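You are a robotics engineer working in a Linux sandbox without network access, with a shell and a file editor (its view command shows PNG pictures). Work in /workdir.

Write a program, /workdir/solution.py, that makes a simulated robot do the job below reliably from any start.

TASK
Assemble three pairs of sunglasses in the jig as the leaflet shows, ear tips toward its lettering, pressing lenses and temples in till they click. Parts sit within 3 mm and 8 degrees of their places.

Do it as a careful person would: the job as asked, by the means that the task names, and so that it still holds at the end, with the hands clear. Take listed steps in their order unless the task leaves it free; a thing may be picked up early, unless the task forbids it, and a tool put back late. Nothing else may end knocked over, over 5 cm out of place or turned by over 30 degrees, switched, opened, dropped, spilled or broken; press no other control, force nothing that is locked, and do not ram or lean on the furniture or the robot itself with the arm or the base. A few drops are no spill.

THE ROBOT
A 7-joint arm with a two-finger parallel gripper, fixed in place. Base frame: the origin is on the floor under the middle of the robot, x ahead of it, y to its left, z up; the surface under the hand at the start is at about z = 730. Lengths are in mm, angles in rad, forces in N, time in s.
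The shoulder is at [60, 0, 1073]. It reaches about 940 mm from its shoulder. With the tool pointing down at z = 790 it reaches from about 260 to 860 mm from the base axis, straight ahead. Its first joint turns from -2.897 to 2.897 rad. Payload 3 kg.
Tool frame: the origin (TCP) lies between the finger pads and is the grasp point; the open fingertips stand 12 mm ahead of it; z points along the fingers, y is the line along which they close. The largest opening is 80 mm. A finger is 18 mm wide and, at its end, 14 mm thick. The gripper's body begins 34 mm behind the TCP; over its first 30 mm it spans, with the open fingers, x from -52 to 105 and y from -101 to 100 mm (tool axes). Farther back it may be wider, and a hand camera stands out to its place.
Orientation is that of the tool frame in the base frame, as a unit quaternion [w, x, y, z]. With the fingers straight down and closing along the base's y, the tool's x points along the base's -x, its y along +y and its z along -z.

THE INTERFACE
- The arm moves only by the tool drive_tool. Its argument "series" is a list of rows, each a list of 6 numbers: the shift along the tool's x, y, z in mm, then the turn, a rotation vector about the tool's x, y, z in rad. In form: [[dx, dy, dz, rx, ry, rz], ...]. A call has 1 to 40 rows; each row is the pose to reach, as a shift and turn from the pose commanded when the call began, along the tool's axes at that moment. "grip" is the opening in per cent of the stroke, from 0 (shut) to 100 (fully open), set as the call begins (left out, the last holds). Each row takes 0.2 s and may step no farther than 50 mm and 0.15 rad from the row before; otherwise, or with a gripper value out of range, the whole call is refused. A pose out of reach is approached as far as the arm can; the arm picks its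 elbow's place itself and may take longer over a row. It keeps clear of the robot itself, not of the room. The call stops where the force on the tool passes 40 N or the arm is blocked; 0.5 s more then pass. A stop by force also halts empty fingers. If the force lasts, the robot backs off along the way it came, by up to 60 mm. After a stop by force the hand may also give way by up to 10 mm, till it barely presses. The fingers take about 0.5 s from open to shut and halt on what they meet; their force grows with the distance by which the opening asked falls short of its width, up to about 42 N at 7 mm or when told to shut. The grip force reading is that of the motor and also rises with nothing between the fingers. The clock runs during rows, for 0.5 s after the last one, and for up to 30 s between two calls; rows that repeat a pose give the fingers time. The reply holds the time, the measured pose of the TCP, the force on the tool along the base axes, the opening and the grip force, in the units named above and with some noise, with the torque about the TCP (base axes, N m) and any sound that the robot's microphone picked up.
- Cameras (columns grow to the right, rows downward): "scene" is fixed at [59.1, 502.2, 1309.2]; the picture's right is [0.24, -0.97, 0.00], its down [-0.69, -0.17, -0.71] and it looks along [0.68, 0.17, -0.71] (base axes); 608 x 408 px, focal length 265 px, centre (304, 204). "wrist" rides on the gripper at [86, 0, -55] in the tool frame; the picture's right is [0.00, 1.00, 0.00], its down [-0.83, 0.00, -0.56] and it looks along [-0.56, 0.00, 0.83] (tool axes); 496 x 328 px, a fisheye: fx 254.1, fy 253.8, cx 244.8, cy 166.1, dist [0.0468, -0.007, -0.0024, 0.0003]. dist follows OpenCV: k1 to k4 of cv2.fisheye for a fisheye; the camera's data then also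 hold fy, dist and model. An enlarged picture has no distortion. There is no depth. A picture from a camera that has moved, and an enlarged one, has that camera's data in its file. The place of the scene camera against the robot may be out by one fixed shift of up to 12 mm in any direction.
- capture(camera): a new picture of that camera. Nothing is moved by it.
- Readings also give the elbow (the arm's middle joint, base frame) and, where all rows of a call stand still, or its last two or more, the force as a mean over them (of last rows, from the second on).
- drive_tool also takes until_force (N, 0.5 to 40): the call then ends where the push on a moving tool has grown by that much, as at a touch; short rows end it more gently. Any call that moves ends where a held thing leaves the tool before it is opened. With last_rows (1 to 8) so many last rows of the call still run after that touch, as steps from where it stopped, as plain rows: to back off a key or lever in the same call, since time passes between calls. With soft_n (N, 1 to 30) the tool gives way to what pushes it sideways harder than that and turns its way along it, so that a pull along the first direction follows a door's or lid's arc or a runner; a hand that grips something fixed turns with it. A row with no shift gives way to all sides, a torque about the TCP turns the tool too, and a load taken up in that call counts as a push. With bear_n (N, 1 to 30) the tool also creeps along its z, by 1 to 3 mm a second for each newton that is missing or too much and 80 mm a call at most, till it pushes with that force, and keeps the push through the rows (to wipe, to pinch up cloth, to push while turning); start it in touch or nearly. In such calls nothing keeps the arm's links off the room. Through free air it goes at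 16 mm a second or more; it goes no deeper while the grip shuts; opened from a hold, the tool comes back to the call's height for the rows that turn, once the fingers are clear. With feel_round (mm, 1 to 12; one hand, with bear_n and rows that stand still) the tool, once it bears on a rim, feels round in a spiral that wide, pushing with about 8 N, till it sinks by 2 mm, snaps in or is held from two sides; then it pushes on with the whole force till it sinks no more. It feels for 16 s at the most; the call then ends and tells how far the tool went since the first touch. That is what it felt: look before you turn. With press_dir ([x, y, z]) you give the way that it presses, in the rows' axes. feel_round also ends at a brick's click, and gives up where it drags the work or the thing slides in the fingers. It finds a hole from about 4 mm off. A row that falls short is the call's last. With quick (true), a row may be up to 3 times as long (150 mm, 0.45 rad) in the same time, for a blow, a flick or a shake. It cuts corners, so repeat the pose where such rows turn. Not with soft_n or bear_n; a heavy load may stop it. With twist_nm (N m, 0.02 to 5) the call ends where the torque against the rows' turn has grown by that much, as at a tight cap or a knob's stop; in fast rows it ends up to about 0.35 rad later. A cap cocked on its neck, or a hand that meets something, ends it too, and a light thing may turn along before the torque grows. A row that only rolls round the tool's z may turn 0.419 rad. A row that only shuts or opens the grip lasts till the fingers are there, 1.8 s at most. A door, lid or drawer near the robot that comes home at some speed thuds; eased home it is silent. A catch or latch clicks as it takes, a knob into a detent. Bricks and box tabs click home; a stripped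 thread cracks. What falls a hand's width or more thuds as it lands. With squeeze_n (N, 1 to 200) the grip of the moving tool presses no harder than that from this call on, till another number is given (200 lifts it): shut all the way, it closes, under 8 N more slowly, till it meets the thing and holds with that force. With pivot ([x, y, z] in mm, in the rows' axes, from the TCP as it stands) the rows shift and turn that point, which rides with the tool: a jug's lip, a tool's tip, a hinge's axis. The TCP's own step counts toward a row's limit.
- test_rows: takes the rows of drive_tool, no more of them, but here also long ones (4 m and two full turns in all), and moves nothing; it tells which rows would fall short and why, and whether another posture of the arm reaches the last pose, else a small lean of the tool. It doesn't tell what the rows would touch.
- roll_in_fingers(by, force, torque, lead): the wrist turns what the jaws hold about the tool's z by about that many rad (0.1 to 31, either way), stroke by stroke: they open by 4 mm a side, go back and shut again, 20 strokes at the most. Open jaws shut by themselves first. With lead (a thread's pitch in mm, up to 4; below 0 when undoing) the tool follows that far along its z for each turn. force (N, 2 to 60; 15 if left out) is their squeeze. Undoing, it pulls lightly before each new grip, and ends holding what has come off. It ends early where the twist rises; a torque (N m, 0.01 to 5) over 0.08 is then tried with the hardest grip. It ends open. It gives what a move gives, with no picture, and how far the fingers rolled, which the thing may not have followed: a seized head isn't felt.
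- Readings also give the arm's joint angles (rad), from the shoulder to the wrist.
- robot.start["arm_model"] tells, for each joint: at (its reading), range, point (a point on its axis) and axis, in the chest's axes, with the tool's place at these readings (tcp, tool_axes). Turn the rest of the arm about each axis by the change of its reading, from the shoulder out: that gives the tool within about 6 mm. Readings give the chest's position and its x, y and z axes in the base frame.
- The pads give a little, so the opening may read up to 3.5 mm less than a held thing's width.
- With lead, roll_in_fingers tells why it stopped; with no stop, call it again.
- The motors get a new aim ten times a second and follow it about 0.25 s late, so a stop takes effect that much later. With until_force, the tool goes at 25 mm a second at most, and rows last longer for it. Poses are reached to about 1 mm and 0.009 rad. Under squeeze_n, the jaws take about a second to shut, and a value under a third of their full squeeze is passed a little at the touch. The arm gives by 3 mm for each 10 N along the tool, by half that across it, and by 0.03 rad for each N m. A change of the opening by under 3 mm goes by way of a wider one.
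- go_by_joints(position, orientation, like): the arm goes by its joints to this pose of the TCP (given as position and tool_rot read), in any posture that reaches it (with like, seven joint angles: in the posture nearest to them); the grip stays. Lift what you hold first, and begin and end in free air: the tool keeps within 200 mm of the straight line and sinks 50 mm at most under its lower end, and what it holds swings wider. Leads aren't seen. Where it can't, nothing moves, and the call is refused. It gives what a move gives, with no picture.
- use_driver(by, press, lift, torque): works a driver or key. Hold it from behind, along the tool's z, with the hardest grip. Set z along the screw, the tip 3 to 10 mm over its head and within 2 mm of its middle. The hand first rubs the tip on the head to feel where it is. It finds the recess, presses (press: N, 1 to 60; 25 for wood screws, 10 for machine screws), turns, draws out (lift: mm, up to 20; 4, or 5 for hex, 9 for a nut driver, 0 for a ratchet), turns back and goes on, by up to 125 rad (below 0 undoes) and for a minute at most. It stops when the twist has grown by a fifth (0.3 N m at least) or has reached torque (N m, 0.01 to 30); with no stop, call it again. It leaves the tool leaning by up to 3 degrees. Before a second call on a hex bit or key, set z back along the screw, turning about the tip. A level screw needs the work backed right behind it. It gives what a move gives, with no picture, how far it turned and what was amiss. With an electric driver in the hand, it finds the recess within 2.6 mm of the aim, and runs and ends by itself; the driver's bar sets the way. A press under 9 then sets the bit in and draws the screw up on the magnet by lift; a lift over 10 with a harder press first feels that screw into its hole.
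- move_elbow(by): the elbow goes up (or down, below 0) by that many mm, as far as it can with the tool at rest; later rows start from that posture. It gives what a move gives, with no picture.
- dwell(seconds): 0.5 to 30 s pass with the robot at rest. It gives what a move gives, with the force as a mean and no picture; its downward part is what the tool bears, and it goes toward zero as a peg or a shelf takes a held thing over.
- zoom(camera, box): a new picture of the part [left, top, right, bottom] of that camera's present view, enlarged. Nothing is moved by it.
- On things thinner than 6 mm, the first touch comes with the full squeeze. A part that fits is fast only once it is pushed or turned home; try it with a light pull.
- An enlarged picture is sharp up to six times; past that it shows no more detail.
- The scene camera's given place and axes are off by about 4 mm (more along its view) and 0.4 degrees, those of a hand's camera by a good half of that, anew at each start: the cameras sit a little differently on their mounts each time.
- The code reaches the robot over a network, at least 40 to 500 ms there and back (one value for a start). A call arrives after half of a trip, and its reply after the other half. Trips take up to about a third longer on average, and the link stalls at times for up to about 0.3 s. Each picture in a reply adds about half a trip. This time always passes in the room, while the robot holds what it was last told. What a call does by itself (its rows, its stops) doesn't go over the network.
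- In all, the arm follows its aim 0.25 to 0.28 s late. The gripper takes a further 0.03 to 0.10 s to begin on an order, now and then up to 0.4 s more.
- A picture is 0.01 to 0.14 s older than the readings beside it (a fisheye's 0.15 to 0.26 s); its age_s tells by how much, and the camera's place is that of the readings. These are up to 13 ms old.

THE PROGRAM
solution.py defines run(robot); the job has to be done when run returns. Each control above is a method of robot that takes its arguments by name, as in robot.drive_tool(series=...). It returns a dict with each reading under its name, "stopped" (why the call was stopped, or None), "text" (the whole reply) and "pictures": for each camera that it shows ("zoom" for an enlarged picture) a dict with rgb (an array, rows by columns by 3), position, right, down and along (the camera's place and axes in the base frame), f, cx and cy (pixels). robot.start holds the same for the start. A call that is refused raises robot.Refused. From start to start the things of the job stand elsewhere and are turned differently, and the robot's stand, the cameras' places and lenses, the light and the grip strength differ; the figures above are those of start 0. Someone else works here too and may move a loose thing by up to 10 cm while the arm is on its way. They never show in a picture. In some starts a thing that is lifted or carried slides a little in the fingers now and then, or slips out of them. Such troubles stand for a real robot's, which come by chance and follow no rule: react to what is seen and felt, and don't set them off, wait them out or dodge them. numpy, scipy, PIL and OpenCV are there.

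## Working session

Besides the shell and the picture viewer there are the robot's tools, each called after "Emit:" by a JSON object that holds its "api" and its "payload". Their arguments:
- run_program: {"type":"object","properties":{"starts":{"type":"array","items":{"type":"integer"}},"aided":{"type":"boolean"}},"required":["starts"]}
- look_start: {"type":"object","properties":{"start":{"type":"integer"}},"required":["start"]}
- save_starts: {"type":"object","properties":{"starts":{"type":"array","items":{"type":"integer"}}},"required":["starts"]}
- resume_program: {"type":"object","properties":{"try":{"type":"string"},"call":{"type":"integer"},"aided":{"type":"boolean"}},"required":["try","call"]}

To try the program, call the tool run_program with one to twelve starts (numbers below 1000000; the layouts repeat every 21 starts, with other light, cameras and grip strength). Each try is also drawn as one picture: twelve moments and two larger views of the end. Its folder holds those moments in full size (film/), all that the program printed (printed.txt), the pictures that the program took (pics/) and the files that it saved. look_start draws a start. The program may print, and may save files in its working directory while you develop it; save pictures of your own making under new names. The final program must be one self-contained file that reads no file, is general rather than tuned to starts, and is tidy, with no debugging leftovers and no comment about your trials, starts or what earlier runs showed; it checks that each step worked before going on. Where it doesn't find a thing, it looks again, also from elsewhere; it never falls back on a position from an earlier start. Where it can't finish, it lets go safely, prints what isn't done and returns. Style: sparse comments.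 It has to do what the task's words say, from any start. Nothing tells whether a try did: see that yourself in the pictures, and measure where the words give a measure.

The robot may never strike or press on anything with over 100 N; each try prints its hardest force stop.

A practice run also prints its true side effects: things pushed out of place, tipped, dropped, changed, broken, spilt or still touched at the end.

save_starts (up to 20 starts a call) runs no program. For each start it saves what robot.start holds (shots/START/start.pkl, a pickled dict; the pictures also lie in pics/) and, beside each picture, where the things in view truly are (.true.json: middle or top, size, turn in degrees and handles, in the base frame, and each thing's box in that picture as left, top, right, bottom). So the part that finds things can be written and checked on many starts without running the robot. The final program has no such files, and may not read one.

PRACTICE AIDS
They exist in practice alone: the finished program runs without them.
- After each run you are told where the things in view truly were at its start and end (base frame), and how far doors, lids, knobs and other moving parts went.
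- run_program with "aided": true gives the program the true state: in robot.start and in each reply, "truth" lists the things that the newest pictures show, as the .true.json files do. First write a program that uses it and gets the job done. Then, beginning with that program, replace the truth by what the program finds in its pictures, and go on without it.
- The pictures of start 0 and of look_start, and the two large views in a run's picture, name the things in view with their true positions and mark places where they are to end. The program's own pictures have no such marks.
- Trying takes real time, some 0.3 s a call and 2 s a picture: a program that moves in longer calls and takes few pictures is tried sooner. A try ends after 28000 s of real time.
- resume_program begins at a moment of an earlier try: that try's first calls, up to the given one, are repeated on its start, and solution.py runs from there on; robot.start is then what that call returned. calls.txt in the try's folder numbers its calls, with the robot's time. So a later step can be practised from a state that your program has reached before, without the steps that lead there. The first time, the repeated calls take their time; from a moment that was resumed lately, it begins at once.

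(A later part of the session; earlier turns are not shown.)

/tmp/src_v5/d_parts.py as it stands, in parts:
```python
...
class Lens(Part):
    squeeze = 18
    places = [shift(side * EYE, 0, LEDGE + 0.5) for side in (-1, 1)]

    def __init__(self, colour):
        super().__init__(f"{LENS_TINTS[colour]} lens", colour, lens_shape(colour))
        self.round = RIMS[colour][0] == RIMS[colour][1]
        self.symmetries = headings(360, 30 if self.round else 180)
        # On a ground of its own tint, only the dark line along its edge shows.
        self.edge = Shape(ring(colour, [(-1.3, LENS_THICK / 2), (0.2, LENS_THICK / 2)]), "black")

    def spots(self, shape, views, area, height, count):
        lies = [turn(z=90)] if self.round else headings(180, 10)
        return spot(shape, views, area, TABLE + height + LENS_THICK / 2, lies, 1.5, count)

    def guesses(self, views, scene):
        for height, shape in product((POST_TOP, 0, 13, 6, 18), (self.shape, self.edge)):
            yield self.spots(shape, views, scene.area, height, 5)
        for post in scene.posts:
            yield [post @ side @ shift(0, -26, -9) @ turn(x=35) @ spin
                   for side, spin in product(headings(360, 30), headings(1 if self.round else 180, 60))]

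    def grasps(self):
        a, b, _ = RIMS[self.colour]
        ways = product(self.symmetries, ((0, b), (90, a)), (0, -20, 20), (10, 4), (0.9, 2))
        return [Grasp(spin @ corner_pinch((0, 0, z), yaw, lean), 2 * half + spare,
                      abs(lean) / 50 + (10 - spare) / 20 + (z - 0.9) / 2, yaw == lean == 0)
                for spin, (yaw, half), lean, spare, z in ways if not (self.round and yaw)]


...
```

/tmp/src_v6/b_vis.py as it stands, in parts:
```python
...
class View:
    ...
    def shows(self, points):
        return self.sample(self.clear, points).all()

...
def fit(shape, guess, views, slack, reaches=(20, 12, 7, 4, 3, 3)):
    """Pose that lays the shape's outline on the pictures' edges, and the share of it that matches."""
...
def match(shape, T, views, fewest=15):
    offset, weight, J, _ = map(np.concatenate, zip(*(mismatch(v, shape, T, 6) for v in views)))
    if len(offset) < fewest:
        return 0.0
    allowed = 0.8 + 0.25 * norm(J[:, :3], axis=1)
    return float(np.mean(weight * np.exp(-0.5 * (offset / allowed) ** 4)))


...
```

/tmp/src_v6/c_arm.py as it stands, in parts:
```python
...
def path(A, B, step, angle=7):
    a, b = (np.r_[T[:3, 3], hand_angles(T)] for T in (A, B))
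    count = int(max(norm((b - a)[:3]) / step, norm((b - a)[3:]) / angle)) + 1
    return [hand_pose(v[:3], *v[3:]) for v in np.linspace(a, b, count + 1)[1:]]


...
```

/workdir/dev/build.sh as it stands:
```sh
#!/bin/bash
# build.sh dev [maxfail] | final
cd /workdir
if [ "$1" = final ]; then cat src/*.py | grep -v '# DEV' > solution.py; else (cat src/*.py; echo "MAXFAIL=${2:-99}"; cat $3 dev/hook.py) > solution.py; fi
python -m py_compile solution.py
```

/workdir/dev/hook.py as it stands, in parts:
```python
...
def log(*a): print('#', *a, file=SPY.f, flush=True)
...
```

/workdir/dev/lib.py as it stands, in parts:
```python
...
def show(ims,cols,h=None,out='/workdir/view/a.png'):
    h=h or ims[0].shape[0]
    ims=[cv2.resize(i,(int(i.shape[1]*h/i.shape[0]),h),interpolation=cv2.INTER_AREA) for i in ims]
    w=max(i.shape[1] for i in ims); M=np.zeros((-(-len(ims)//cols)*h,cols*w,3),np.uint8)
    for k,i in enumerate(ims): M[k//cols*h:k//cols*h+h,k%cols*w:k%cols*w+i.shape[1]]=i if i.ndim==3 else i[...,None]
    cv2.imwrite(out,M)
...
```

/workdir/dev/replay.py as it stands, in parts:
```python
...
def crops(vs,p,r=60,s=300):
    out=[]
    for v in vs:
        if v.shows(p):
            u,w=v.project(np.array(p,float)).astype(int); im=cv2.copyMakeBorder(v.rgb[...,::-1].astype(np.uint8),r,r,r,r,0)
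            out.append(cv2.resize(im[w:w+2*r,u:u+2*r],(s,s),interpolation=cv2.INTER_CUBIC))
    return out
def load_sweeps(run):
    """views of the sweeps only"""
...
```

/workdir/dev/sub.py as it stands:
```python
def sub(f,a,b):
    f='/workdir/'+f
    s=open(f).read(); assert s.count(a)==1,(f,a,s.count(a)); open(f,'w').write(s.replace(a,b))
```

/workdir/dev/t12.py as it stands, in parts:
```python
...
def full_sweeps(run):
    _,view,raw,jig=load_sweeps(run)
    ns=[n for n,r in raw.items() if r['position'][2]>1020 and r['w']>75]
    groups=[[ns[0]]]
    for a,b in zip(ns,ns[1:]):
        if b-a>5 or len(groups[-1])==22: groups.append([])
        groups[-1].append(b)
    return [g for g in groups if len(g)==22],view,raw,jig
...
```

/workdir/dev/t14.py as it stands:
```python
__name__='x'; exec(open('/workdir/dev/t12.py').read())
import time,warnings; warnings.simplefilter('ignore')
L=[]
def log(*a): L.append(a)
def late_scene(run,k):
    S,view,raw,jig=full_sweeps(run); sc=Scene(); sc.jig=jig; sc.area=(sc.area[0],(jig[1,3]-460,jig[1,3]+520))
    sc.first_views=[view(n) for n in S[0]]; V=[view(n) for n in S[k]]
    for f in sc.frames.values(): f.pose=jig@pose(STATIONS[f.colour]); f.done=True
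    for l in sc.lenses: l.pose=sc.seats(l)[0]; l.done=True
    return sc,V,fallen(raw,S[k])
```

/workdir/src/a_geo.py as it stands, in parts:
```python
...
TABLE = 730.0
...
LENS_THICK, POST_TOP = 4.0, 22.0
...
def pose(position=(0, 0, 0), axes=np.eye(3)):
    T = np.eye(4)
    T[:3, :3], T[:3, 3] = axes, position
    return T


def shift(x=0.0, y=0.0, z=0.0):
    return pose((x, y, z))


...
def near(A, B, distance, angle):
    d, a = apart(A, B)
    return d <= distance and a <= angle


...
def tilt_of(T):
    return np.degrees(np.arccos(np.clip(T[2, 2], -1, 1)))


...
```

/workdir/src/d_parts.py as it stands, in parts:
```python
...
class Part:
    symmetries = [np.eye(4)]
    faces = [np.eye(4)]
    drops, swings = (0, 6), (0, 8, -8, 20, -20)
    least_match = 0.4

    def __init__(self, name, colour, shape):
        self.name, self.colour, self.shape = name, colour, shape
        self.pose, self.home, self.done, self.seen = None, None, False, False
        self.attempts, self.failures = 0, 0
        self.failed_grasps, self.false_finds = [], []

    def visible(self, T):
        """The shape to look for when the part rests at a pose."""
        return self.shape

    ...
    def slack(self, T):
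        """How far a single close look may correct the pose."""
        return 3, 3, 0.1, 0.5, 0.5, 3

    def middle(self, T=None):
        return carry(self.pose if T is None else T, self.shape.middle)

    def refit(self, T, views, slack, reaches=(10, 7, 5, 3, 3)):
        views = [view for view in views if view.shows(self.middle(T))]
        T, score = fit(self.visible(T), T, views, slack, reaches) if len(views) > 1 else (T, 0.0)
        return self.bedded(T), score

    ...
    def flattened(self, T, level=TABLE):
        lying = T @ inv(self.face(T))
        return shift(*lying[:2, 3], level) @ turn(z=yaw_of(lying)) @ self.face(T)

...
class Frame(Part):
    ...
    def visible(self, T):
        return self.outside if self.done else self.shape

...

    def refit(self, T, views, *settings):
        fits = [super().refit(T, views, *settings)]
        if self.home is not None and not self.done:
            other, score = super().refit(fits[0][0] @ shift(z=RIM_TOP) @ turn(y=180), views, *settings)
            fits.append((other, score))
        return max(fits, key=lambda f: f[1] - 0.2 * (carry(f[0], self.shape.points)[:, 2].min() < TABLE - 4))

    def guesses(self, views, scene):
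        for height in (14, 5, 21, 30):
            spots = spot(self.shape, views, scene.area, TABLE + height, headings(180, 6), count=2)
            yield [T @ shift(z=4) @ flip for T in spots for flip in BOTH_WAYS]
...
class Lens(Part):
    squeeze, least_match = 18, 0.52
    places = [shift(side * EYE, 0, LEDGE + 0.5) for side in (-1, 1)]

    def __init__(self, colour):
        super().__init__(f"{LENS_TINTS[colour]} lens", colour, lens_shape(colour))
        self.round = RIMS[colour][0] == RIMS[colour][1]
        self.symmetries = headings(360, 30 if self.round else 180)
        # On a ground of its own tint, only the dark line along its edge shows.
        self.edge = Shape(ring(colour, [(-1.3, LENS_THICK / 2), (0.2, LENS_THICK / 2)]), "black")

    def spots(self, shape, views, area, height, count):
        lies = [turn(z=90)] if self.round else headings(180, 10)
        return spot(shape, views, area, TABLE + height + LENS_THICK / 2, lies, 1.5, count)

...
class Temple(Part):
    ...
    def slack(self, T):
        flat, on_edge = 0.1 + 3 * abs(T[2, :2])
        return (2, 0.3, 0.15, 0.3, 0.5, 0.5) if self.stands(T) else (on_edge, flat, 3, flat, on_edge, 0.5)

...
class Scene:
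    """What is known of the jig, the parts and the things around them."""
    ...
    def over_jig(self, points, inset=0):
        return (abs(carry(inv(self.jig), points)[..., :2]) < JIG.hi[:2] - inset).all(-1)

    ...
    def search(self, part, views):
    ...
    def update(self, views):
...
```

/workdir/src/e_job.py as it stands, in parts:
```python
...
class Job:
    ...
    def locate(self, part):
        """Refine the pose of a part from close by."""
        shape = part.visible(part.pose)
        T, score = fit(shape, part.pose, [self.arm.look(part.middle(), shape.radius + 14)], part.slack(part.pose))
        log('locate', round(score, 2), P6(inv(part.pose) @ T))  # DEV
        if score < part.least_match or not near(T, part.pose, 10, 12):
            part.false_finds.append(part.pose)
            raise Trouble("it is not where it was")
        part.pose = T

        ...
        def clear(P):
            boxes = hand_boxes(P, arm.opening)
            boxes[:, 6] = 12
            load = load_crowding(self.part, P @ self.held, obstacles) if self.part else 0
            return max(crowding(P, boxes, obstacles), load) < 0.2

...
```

```bash
cd /workdir && cp /tmp/final_v6.py solution.py; grep "plan.*frame\|TROUBLE\|in hand\|locate\|# laid" runs/030_start59/trace.txt | tr -d '[](),' | cut -c1-120 | head -32; grep -B5 "TROUBLE red" runs/030_start59/trace.txt | cut -c1-170 | grep -v "zoom\|dwell\|^#"; grep "search grey\|confirm grey\|TROUBLE" runs/030_start62/trace.txt | tr -d '[](),' | cut -c1-90 | uniq; grep -B2 "TROUBLE grey" runs/030_start62/trace.txt;  grep "plan.*frame" runs/030_start57/trace.txt | tr -d '[](),' | cut -c1-120
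```

```text
# plan red frame front 31.28 0.0 0.0 13.1 90.0 0.0 -180.0  3. -2. 41. 424.25 -15.28 730.0 135.02 0.0 0.0 False
# locate 0.9 0.33 0.26 -0.04 0.07 -0.06 0.23
# in hand 0.91 -0.07 -0.83 -0.37 0.19 0.22 -0.36
# TROUBLE red frame front stopped in row 3: the held thing left the tool; the commanded pose is now the measured one
# plan blue frame front 1.8 68.7 4.79 17.06 -90.0 20.0 180.0 -2.  6. -6. 424.09 344.72 729.99 -89.98 -0.0 -0.0 False
# locate 0.93 -0.15 -0.7 -0.01 -0.09 -0.06 -0.02
# in hand 0.9 1.31 6.88 0.37 0.35 -0.43 10.98
# locate 0.78 -0.33 0.86 -0.02 0.6 -0.26 -0.08
# plan black frame front 0.13 0.0 0.0 13.1 -90.0 0.0 180.0  0.  0. 85. 660.26 404.82 741.99 -89.98 -0.0 -0.0 True
# locate 0.73 -0.36 0.32 0.02 0.25 -0.38 0.01
# in hand 0.87 0.83 0.42 0.61 0.03 -0.42 0.04
# in hand 0.86 0.04 0.29 0.22 -0.04 0.05 -0.06
# laid 0.88 -0.33 0.21 -0.17 0.08 -0.06 -0.46
# plan red frame front 1.88 -68.7 9.0 19.8 -90.0 0.0 180.0   0.   0. -48. 424.19 104.72 730.0 -89.98 -0.0 -0.0 False
# locate 0.97 0.3 -0.62 -0.03 0.12 0.18 -0.17
# TROUBLE red frame front it slipped out of the fingers
# plan red frame front 2.15 -68.7 4.79 19.06 90.0 -20.0 180.0 -15. -14. 132. 424.19 104.72 730.0 -89.98 -0.0 -0.0 False
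# locate 0.76 0.29 -0.16 -0.02 0.02 0.16 0.24
# in hand 0.86 0.28 -0.38 -0.73 0.33 -0.82 0.23
# locate 0.88 -0.48 0.25 -0.01 -0.93 0.04 0.13
# plan blue frame front 0.1 0.0 0.0 13.1 -90.0 0.0 180.0 0. 0. 1. 660.42 44.82 742.0 -89.98 -0.0 -0.0 True
# locate 0.87 0.01 0.08 -0.02 0.02 0.03 -0.27
# in hand 0.92 -0.25 0.93 -0.23 -0.15 -0.09 0.42
# in hand 0.92 0.03 -0.44 0.05 -0.05 0.08 -0.21
# laid 0.95 -0.31 0.73 -0.11 -0.05 -0.03 -0.63
# plan red frame front 0.07 0.0 0.0 13.1 90.0 0.0 -180.0   0.  -0. 179. 660.34 224.82 742.0 -89.98 -0.0 -0.0 True
# locate 0.81 -0.15 0.09 -0.05 -0.06 -0.08 0.31
# in hand 0.91 -0.19 0.69 -0.35 0.23 -0.1 -0.48
# in hand 0.93 -0.14 -0.0 -1.62 0.02 0.36 1.22
# laid 0.83 0.5 -0.2 -0.41 0.38 -0.23 0.47
# locate 1.0 -0.26 -0.1 -0.03 0.11 0.08 0.15
# in hand 1.0 0.12 -0.58 0.17 -0.01 -0.4 -0.74
106 drive [-3.5, 1.1, -71.9, 3]  -> [710.2, -9.1, 853.9] F [-0.4, -0.6, 0.2] w 28.6 23.2 t 173.1 el 1293 j -0.2 -0.1 
107 drive [220.4, 181.9, -7.9, 11]  -> [687.4, -11.1, 854.7] F [0.7, 0.1, 2.8] w 6.7 0.0 t 174.3 el 1307 j -0.2 -0.1 ['stopped in row 3: the held thing left the too']
--
245 go_by [835.5, -33.5, 764.0]  -> [835.7, -33.7, 764.7] F [0.5, 0.2, -0.2] w 22.3 0.2 t 384.9 el 1110 j 0.1 0.3 
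246 drive [0.0, 0.0, 14.0, 10] {'until_force': 4, 'soft_n': 30} -> [835.3, -33.6, 749.6] F [-0.5, -0.3, 0.1] w 22.3 0.2 t 387.7 el 1104 j 0.1 0.3 
247 drive [-0.0, 0.0, -0.0, 1] {'grip': 0.0, 'squeeze_n': 25} -> [835.4, -33.6, 749.6] F [0.0, 0.3, -0.7] w 6.8 33.5 t 389.5 el 1104 j 0.1 0.3 
248 drive [0.1, 0.1, -25.0, 4] {'soft_n': 30} -> [835.5, -33.4, 775.1] F [0.3, 0.2, 0.5] w 0.0 32.8 t 391.6 el 1120 j 0.1 0.3 
# search grey lens 0.48 False
# search grey lens 0.66 576.69 364.82 752.54 89.98 -0.26 -1.31
# search grey lens 0.48 False
# search grey lens 0.66 577.05 124.88 752.87 89.53 0.48 -5.32
# TROUBLE red frame front stopped in row 8: the held thing left the tool; the commanded po
# confirm grey lens False 0.52 0.37 -2.27 1.32 0.23 -0.2 0.08
# confirm grey lens False 0.65 -0.08 -0.07 -0.3 0.01 0.09 0.02
# search grey lens 0.48 False
# search grey lens 0.66 576.76 364.77 752.17 90.98 -0.2 -0.97
# search grey lens 0.48 False
# search grey lens 0.53 579.33 125.35 754.87 91.39 -1.16 -6.62
# TROUBLE blue frame front stopped in row 1: the held thing left the tool; the commanded p
# confirm grey lens False 0.69 -0.25 0.55 -1.44 0.14 1.59 -0.08
# confirm grey lens False 0.68 -0.06 -0.11 0.01 0.09 0.04 -0.18
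# search grey lens 0.48 False
# search grey lens 0.69 579.0 125.06 752.99 89.62 0.59 -6.08
# search grey lens 0.48 False
# search grey lens 0.67 576.86 364.7 752.18 90.27 -0.14 -1.19
# TROUBLE grey lens it is not where it was
# confirm grey lens True 0.82 0.28 0.55 1.26 -0.05 1.01 2.18
# confirm grey lens False 0.68 0.06 0.04 -0.12 0.03 0.33 0.58
# search grey lens 0.48 False
# search grey lens 0.59 578.93 125.13 752.73 89.04 0.81 -4.48
# search grey lens 0.59 579.0 125.13 752.77 91.98 0.97 -5.15
# search grey lens 0.59 578.93 125.12 752.6 88.75 0.81 -4.19
# confirm grey lens True 0.78 -0.27 1.19 1.4 0.22 1.37 2.12
# confirm grey lens True 0.82 -0.02 1.46 1.35 -0.18 -0.15 2.08
460 zoom
# locate 0.46 ([-0.62, -0.11, 0.0], [-0.35, -0.02, 0.24])
# TROUBLE grey lens it is not where it was
# plan black frame front 1.83 -68.7 4.79 17.06 -90.0 20.0 180.0   0. -19.   1. 423.78 125.68 729.99 -89.95 0.0 -0.0 Fals
# plan red frame front 0.06 0.0 0.0 13.1 90.0 0.0 -180.0   0.   0. 169. 659.98 125.86 741.99 -89.95 0.0 -0.0 True
# plan blue frame front 1.9 -68.7 4.79 17.06 90.0 -20.0 180.0   7. -19. 201. 423.59 365.68 729.99 -89.95 0.0 -0.0 False
# plan blue frame front 0.12 0.0 0.0 13.1 90.0 0.0 -180.0   0.  -0. 180. 660.12 -54.14 741.99 -89.95 0.0 -0.0 True
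# plan black frame front 0.07 0.0 0.0 13.1 -90.0 0.0 180.0  0.  0. -0. 659.84 305.86 741.99 -89.95 0.0 -0.0 True
```

```bash
cd /workdir && export OMP_NUM_THREADS=1 OPENBLAS_NUM_THREADS=1; python - <<'E'
__name__='x'; exec(open('/workdir/dev/t14.py').read())
S,view,raw,jig=full_sweeps('030_start62'); l=Lens('red'); T=shift(577,125,752)
V=[v for v in map(view,S[0]) if v.shows(T[:3,3])]
print([round(match(l.shape,T,[v]),2) for v in V],[round(match(l.edge,T,[v]),2) for v in V])
v=view(460); print(fit(l.shape,T,[v],l.slack(T))[1])
ims=crops(V,T[:3,3],55,250)[:9]+[v.rgb[...,::-1].astype(np.uint8)]
show(ims,5,250)
E
```

```text
[0.62, 0.65, 0.69, 0.62, 0.7, 0.64, 0.57] [0.34, 0.36, 0.4, 0.41, 0.42, 0.4, 0.44]
0.7393037635585924
```

View /workdir/view/a.png

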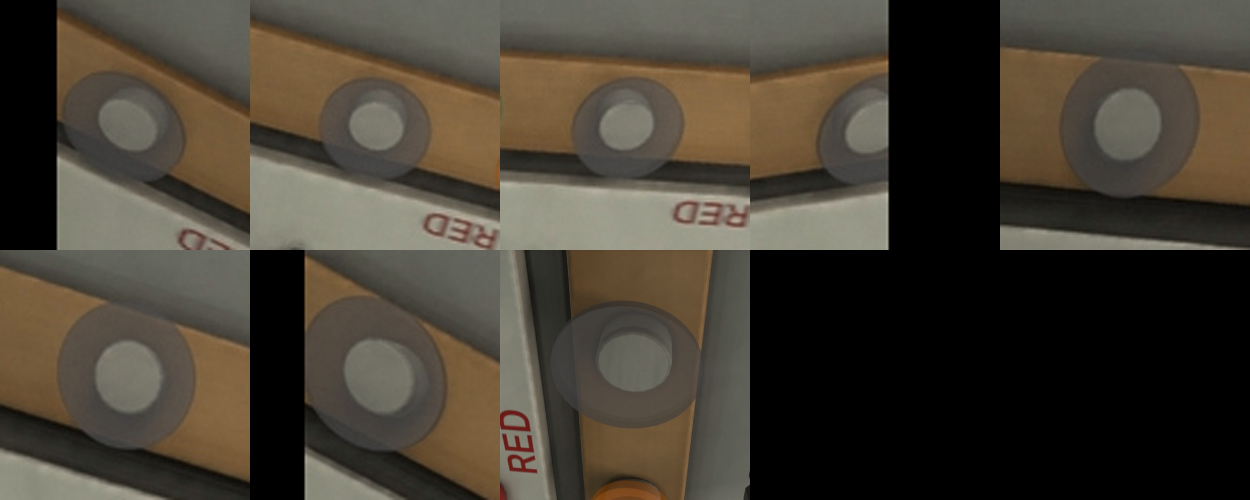

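```bash
cd /workdir && export OMP_NUM_THREADS=1 OPENBLAS_NUM_THREADS=1 && python - <<'E'
import sys; sys.path.insert(0,'dev')
from sub import sub
sub('src/d_parts.py','''    least_match = 0.4
''','')
sub('src/d_parts.py','squeeze, least_match = 18, 0.52','squeeze = 18')
sub('src/e_job.py','''        if score < part.least_match or''','''        among_rims = isinstance(part, Lens) and self.scene.over_jig(part.middle())
        if score < (0.52 if among_rims else 0.4) or''')
sub('src/d_parts.py','''    def spots(self''','''    def refit(self, T, views, *settings):
        T, score = super().refit(T, views, *settings)
        on_post = self.flattened(T, TABLE + POST_TOP)
        if near(T, on_post, 3.5, 10):
            on_post, level_score = super().refit(on_post, views, (3, 3, 0.1, 0.1, 0.1, 5), (5, 4, 3))
            if level_score > score - 0.12:
                return on_post, max(score, level_score)
        return T, score

    def spots(self''')
E
cat > dev/t22.py <<'E'
__name__='x'; exec(open('/workdir/dev/t14.py').read())
relief=lambda v:np.zeros((1,3))
for run in sys.argv[1:]:
    run=run.split('/')[-1]
    S,view,raw,jig=load_sweeps(run); sc=Scene(); sc.jig=jig; sc.area=(sc.area[0],(jig[1,3]-460,jig[1,3]+520))
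    V=[view(n) for n in S[0]]; L.clear(); sc.update(V)
    s=[round(match(p.visible(p.pose),p.pose,[v for v in V if v.shows(p.middle())])*100) if p.pose is not None else 0 for p in sc.parts]
    P=np.array(sorted((l.pose[:3,3] for l in sc.lenses if l.pose is not None),key=lambda p:p[1])); k=np.arange(len(P))
    res=max(abs(P[:,i]-np.polyval(np.polyfit(k,P[:,i],1),k)).max() for i in (0,1))
    print(run[9:],'F',*s[:3],'L',*s[3:9],'T',*s[9:],'res',round(res,1),'tilt',round(max(tilt_of(l.pose) for l in sc.lenses if l.pose is not None),1),len(sc.posts),flush=True)
E
python dev/t22.py runs/030* runs/022* & python dev/t22.py runs/026* runs/027_start{25,32,54}; wait
```

```text
57 F 83 89 75 L 94 94 89 89 91 91 T 90 91 91 92 89 93 res 0.1 tilt 0.0 6
22 F 77 84 82 L 95 95 84 94 92 93 T 87 94 94 95 94 98 res 0.1 tilt 0.0 6
59 F 80 92 89 L 99 99 93 94 96 98 T 93 95 92 97 95 98 res 0.0 tilt 0.0 6
23 F 70 85 79 L 97 98 91 93 93 92 T 93 94 95 95 98 98 res 0.1 tilt 0.0 6
24 F 88 93 90 L 90 97 90 91 90 94 T 90 95 93 97 92 98 res 0.1 tilt 0.0 6
62 F 76 94 85 L 87 87 66 65 92 94 T 92 95 91 94 93 97 res 0.1 tilt 0.0 6
42 F 75 86 75 L 94 96 77 83 93 95 T 91 94 94 95 94 97 res 0.1 tilt 0.0 6
29 F 67 90 83 L 97 97 91 93 93 94 T 93 95 96 98 95 96 res 0.1 tilt 0.0 6
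43 F 79 90 81 L 98 99 93 96 95 96 T 90 94 94 94 95 97 res 0.0 tilt 0.0 6
30 F 89 85 75 L 97 98 91 94 96 96 T 90 96 94 97 94 97 res 0.1 tilt 0.0 6
33 F 79 83 88 L 91 97 81 86 87 90 T 92 95 92 98 95 97 res 0.1 tilt 0.0 6
44 F 72 86 80 L 97 98 90 93 94 95 T 92 95 95 98 98 98 res 0.1 tilt 0.0 6
34 F 78 77 88 L 96 96 72 81 94 94 T 88 97 90 92 90 93 res 0.0 tilt 0.0 6
45 F 84 89 87 L 91 95 76 87 91 95 T 86 95 94 96 97 99 res 0.1 tilt 0.0 6
35 F 76 88 93 L 94 96 87 88 91 95 T 88 90 91 94 95 96 res 0.1 tilt 0.0 6
46 F 79 84 88 L 91 95 84 84 91 92 T 91 96 95 96 96 96 res 0.1 tilt 0.0 6
37 F 80 89 87 L 99 99 94 95 95 97 T 92 97 93 97 94 97 res 0.1 tilt 0.0 6
47 F 74 87 87 L 96 96 90 92 93 96 T 93 94 94 95 98 98 res 0.1 tilt 0.0 6
40 F 80 91 79 L 97 97 93 95 96 96 T 91 96 94 96 93 94 res 0.1 tilt 0.0 6
48 F 81 82 78 L 95 99 84 93 93 94 T 93 94 94 97 98 98 res 0.1 tilt 0.0 6
25 F 83 87 86 L 89 91 72 79 88 91 T 95 98 96 97 94 94 res 0.1 tilt 0.0 6
49 F 70 90 85 L 97 97 88 91 92 94 T 92 95 94 96 93 98 res 0.1 tilt 0.0 6
32 F 81 83 86 L 95 98 86 90 91 93 T 87 91 89 94 97 97 res 0.1 tilt 0.0 6
50 F 79 89 80 L 98 99 79 93 86 92 T 93 96 91 99 97 97 res 0.1 tilt 0.0 6
54 F 86 86 77 L 92 97 88 90 90 91 T 91 92 91 95 96 99 res 0.0 tilt 0.0 6
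51 F 85 84 89 L 95 97 75 91 93 95 T 89 95 94 94 95 96 res 0.1 tilt 0.0 6
52 F 78 84 89 L 96 96 90 91 88 92 T 94 96 94 97 96 97 res 0.1 tilt 0.0 6
53 F 87 87 88 L 96 96 86 91 86 91 T 91 95 93 97 96 96 res 0.1 tilt 0.0 6
```

```bash
cd /workdir; for r in 029 030; do awk '{c=substr($4,1,2); c=(c=="dr")?"d":(c=="dw")?"":(c=="zo")?"Z":(c=="go")?"g":(c=="te")?"\n"$1":":"e"; printf "%s", c}' runs/${r}_start57/calls.txt | grep -v "^[0-9]*:$" | cut -c1-100 | sed -n 2,20p; echo; done; grep -h -B2 "force on the tool passed" runs/022*/trace.txt | cut -c1-200
```

```text
94:dddZgdddZdddgddddZ
116:ddddeZgdddZddgZgdddZ
146:ddddZgdddZddedegddddZ
171:dededZgddddZdddgZgdddZ
199:dddZgdddZdddgZgdddZ
224:dddZgdddZddgZZgdddZdgdd
253:dddZgdddZddgZZgdddZdgdd
282:dddZgdddZddgZZggggggdddZdgdd
320:dddZgdddZddgZZgggdddZdgdd
353:dddZgdddZddgZZggdddZdgdd
384:ddddZgdddZddgZZgdddZdgdd
414:dddZgddddZZdddZZgZZgdddd
444:ddddZgddddZZdddZZgZZgddddd
476:ddddZgddddZZdddZZgZZggggggddddd
517:ddddZgddddZZdddZZgZZggggggddddddZZgZZgdddd
572:ddddZgddddZZdddZZgZZggggggdddd
612:ddddZgddddZZdddZZgZZggggggdddgZZggggggdddgZZgdddddddgZgZgZgZgZgZgZgZgZgZgZgZgZgZgZgZgZgZgZgZgZgZ

94:dddZgdddZdddgddddZ
116:ddddeZgdddZdedgZggggdddZ
153:ddddZgdddZdddgddddZ
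176:dddZgdddZdddgZgdddZ
201:ddddZgdddZdddgZgdddZ
227:dddZgdddZddgZZggggggdddZdgdd
265:dddZgdddZddgZZggggggdddZdgdd
303:dddZgdddZddgZZgdddZdgdd
332:dddZgdddZddgZZgdddZdgdd
361:dddZgdddZddgZZgdddZdgdd
390:ddddZgdddZddgZZggggggdddZdgdd
429:dddZgddddZZdddZZgZZggggggdddd
468:ddddZgddddZZdddZZgZZgggddddd
504:dddZgddddZZdddZZgZZggggggddddd
544:dddZgddddZZdddZZgZZggggggddddd
584:ddddZgddddZZdddZZgZZgggdddd
619:ddddZgddddZZdddZZgZZggddddddddgZgZgZgZgZgZgZgZgZgZgZgZgZgZgZgZgZgZgZgZgZgZ
```

```bash
cd /workdir && sed -n 178,186p runs/029_start57/calls.txt; cat > solution.py <<'E'
def run(robot):
    print(robot.start["text"][:700])
E
```

```text
178 280.4 s zoom
179 281.8 s go_by_joints
180 284.5 s drive_tool
181 285.6 s drive_tool
182 286.6 s drive_tool
183 288.2 s drive_tool
184 289.5 s dwell
185 289.8 s zoom
186 291.6 s drive_tool
```

Emit:
{"api": "resume_program", "payload": {"try": "029_start57", "call": 181, "aided": true}}

```text
start 57: the program ran to its end; ended at 286 s after 0 calls; force stops 1, the hardest at 40 N; side effects: blue front is still touched; picture: runs/031_start57/film.png
truly, at the start (base frame, mm): black frame front middle [757.0, 17.0, 750.0], turned -89.0 degrees; red frame front middle [648.0, -60.0, 748.0], turned -101.0 degrees; blue frame front middle [756.0, 429.0, 736.0], turned -69.0 degrees; square sun lens middle [553.0, 348.0, 754.0], turned -93.0 degrees; square sun lens middle [542.0, 109.0, 754.0], turned -93.0 degrees; round sun lens middle [557.0, 428.0, 754.0], turned -93.0 degrees; round sun lens middle [545.0, 188.0, 754.0], turned -93.0 degrees; oval sun lens middle [549.0, 268.0, 754.0], turned -93.0 degrees; oval sun lens middle [538.0, 29.0, 754.0], turned -93.0 degrees; black temple middle [816.0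, 148.0, 804.0], turned -89.0 degrees; black temple middle [819.0, -32.0, 804.0], turned -89.0 degrees; red temple middle [814.0, 268.0, 804.0], turned -89.0 degrees; red temple middle [818.0, 28.0, 804.0], turned -89.0 degrees; blue temple middle [815.0, 208.0, 804.0], turned -89.0 degrees; blue temple middle [817.0, 88.0, 804.0], turned -89.0 degrees; green bottle middle [580.0, -220.0, 768.0], turned -95.0 degrees
truly, at the end (base frame, mm): black frame front middle [422.0, 128.0, 736.0], turned -92.0 degrees; blue frame front middle [419.0, 366.0, 737.0], turned -90.0 degrees; round sun lens middle [557.0, 428.0, 754.0], turned -93.0 degrees; black temple middle [816.0, 148.0, 804.0], turned -89.0 degrees; black temple middle [819.0, -32.0, 804.0], turned -89.0 degrees; red temple middle [814.0, 268.0, 804.0], turned -89.0 degrees; red temple middle [818.0, 28.0, 804.0], turned -89.0 degrees; blue temple middle [815.0, 208.0, 804.0], turned -89.0 degrees; blue temple middle [817.0, 88.0, 804.0], turned -89.0 degrees; lens board middle [547.0, 228.0, 741.0], turned -93.0 degrees; mirror sign middle [467.0, 583.0, 784.0], turned 0.0 degrees; panel holder middle [459.0, 620.0, 740.0], turned -90.0 degrees; forked post middle [312.0, 592.0, 804.0], turned -90.0 degrees; stepped cheek middle [485.0, 620.0, 787.0], turned -90.0 degrees; stepped cheek middle [485.0, 656.0, 787.0], turned -90.0 degrees; forked post middle [312.0, 648.0, 804.0], turned -90.0 degrees
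clock: 285.6
position: [419.0, 366.1, 744.1]
tool_rot: [0.0, 1.0, -0.002, 0.004]
ft_force: [-0.9, -0.5, 2.2]
mean force: [-0.63, -0.32, 2.04]
wrist_torque: [-0.1, -0.04, -0.04]
gripper_width: 22.3
gripper_force: 26.8
joint angles: [0.59, 0.572, 0.161, 2.29, -0.325, 0.293, -2.103]
elbow: [253.1, 143.2, 1295.3]
joints allow a turn about the tool's z of: [5.236, -2.094]
chest position: [0.2, -0.3, 1072.9]
chest axes: [[1.0, 0.0, 0.0], [0.0, 1.0, 0.0], [0.0, 0.0, 1.0]]
stops so far: 1, the hardest at 40 N
stopped in row 1: the force on the tool passed its limit at 40 N (the readings are from after the stop); the commanded pose is now the measured one
```

```bash
cd /workdir && dev/build.sh final
```

```text
(no output)
```

```bash
cd /workdir && python - <<'E'
import glob,re,numpy as np
R=[]
for f in glob.glob('/workdir/runs/02[2-7]_*/trace.txt')+glob.glob('/workdir/runs/03*/trace.txt'):
    L=[l for l in open(f)]; plan=''
    for i,l in enumerate(L[:-2]):
        if l.startswith('# plan'): plan=l
        if "'until_force': 4" in l and "'grip': 0.0" in L[i+1] and ('frame' in plan or 'lens' in plan):
            F=eval(re.search(r'F (\[.*?\])',l).group(1)); p=eval(re.search(r'-> (\[.*?\])',l).group(1)); F2=eval(re.search(r'F (\[.*?\])',L[i+1]).group(1))
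            R.append((p[2],F[2],F2[2],'passed' in L[i+1] or 'tool pass' in L[i+1]))
R=np.array(R); T=R[R[:,0]<744.5]
print(len(R),len(T),np.percentile(R[:,1],[5,50,90,95,99]),R[R[:,3]>0]); print(T[np.argsort(T[:,0])][:14])
E
cat > solution.py <<'E'
def run(robot):
    print(robot.start["text"][:130])
E
```

```text
459 93 [-0.8  0.   0.7  1.   1.8] [[7.436e+02 2.000e-01 4.000e-01 1.000e+00]]
[[ 7.422e+02  3.000e-01  2.000e-01  0.000e+00]
 [ 7.423e+02 -4.000e-01  1.000e-01  0.000e+00]
 [ 7.425e+02 -4.000e-01  0.000e+00  0.000e+00]
 [ 7.426e+02 -5.000e-01  7.000e-01  0.000e+00]
 [ 7.427e+02  4.000e-01 -3.000e-01  0.000e+00]
 [ 7.427e+02  6.000e-01 -9.000e-01  0.000e+00]
 [ 7.427e+02 -2.000e-01  5.000e-01  0.000e+00]
 [ 7.427e+02 -1.000e+00 -3.000e-01  0.000e+00]
 [ 7.427e+02 -1.000e-01  1.000e-01  0.000e+00]
 [ 7.427e+02 -2.000e-01 -2.000e-01  0.000e+00]
 [ 7.427e+02  2.000e-01 -1.000e+00  0.000e+00]
 [ 7.428e+02  6.000e-01 -6.000e-01  0.000e+00]
 [ 7.428e+02  6.000e-01  3.000e-01  0.000e+00]
 [ 7.428e+02  1.100e+00  3.000e-01  0.000e+00]]
```

Emit:
{"api": "resume_program", "payload": {"try": "029_start57", "call": 180, "aided": true}}

```text
start 57: the program ran to its end; ended at 285 s after 0 calls; force stops 0; side effects: none; picture: runs/032_start57/film.png
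truly, at the start (base frame, mm): black frame front middle [757.0, 17.0, 750.0], turned -89.0 degrees; red frame front middle [648.0, -60.0, 748.0], turned -101.0 degrees; blue frame front middle [756.0, 429.0, 736.0], turned -69.0 degrees; square sun lens middle [553.0, 348.0, 754.0], turned -93.0 degrees; square sun lens middle [542.0, 109.0, 754.0], turned -93.0 degrees; round sun lens middle [557.0, 428.0, 754.0], turned -93.0 degrees; round sun lens middle [545.0, 188.0, 754.0], turned -93.0 degrees; oval sun lens middle [549.0, 268.0, 754.0], turned -93.0 degrees; oval sun lens middle [538.0, 29.0, 754.0], turned -93.0 degrees; black temple middle [816.0, 148.0, 804.0], turned -89.0 degrees; black temple middle [819.0, -32.0, 804.0], turned -89.0 degrees; red temple middle [814.0, 268.0, 804.0], turned -89.0 degrees; red temple middle [818.0, 28.0, 804.0], turned -89.0 degrees; blue temple middle [815.0, 208.0, 804.0], turned -89.0 degrees; blue temple middle [817.0, 88.0, 804.0], turned -89.0 degrees; green bottle middle [580.0, -220.0, 768.0], turned -95.0 degrees
truly, at the end (base frame, mm): black frame front middle [422.0, 128.0, 736.0], turned -92.0 degrees; blue frame front middle [419.0, 366.0, 736.0], turned -90.0 degrees; round sun lens middle [557.0, 428.0, 754.0], turned -93.0 degrees; black temple middle [816.0, 148.0, 804.0], turned -89.0 degrees; black temple middle [819.0, -32.0, 804.0], turned -89.0 degrees; red temple middle [814.0, 268.0, 804.0], turned -89.0 degrees; red temple middle [818.0, 28.0, 804.0], turned -89.0 degrees; blue temple middle [815.0, 208.0, 804.0], turned -89.0 degrees; blue temple middle [817.0, 88.0, 804.0], turned -89.0 degrees; lens board middle [547.0, 228.0, 741.0], turned -93.0 degrees; mirror sign middle [467.0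, 583.0, 784.0], turned 0.0 degrees; panel holder middle [459.0, 620.0, 740.0], turned -90.0 degrees; forked post middle [312.0, 592.0, 804.0], turned -90.0 degrees; stepped cheek middle [485.0, 620.0, 787.0], turned -90.0 degrees; stepped cheek middle [485.0, 656.0, 787.0], turned -90.0 degrees; forked post middle [312.0, 648.0, 804.0], turned -90.0 degrees
clock: 284.5
position: [418.6, 366.2, 743.2]
tool_rot: [0.0, 1.0, -0.002, 0.004]
ft_force: [-0.4, -0.4, 0.4]
wrist_torque: [-0.02,
```

```bash
cd /workdir && dev/build.sh final
```

```text
(no output)
```

```bash
cd /workdir && dev/build.sh final && awk 'length>120' solution.py; grep -c "DEV\|log(" solution.py; grep -n "log(" solution.py; rm -rf /tmp/src_v7; cp -r src /tmp/src_v7; cp solution.py /tmp/final_v7.py
```

```text
2
178:    r, g, b = np.moveaxis(np.log(rgb + 12), -1, 0)
402:        level = cv2.pyrDown(np.log(view.rgb + 12))
```

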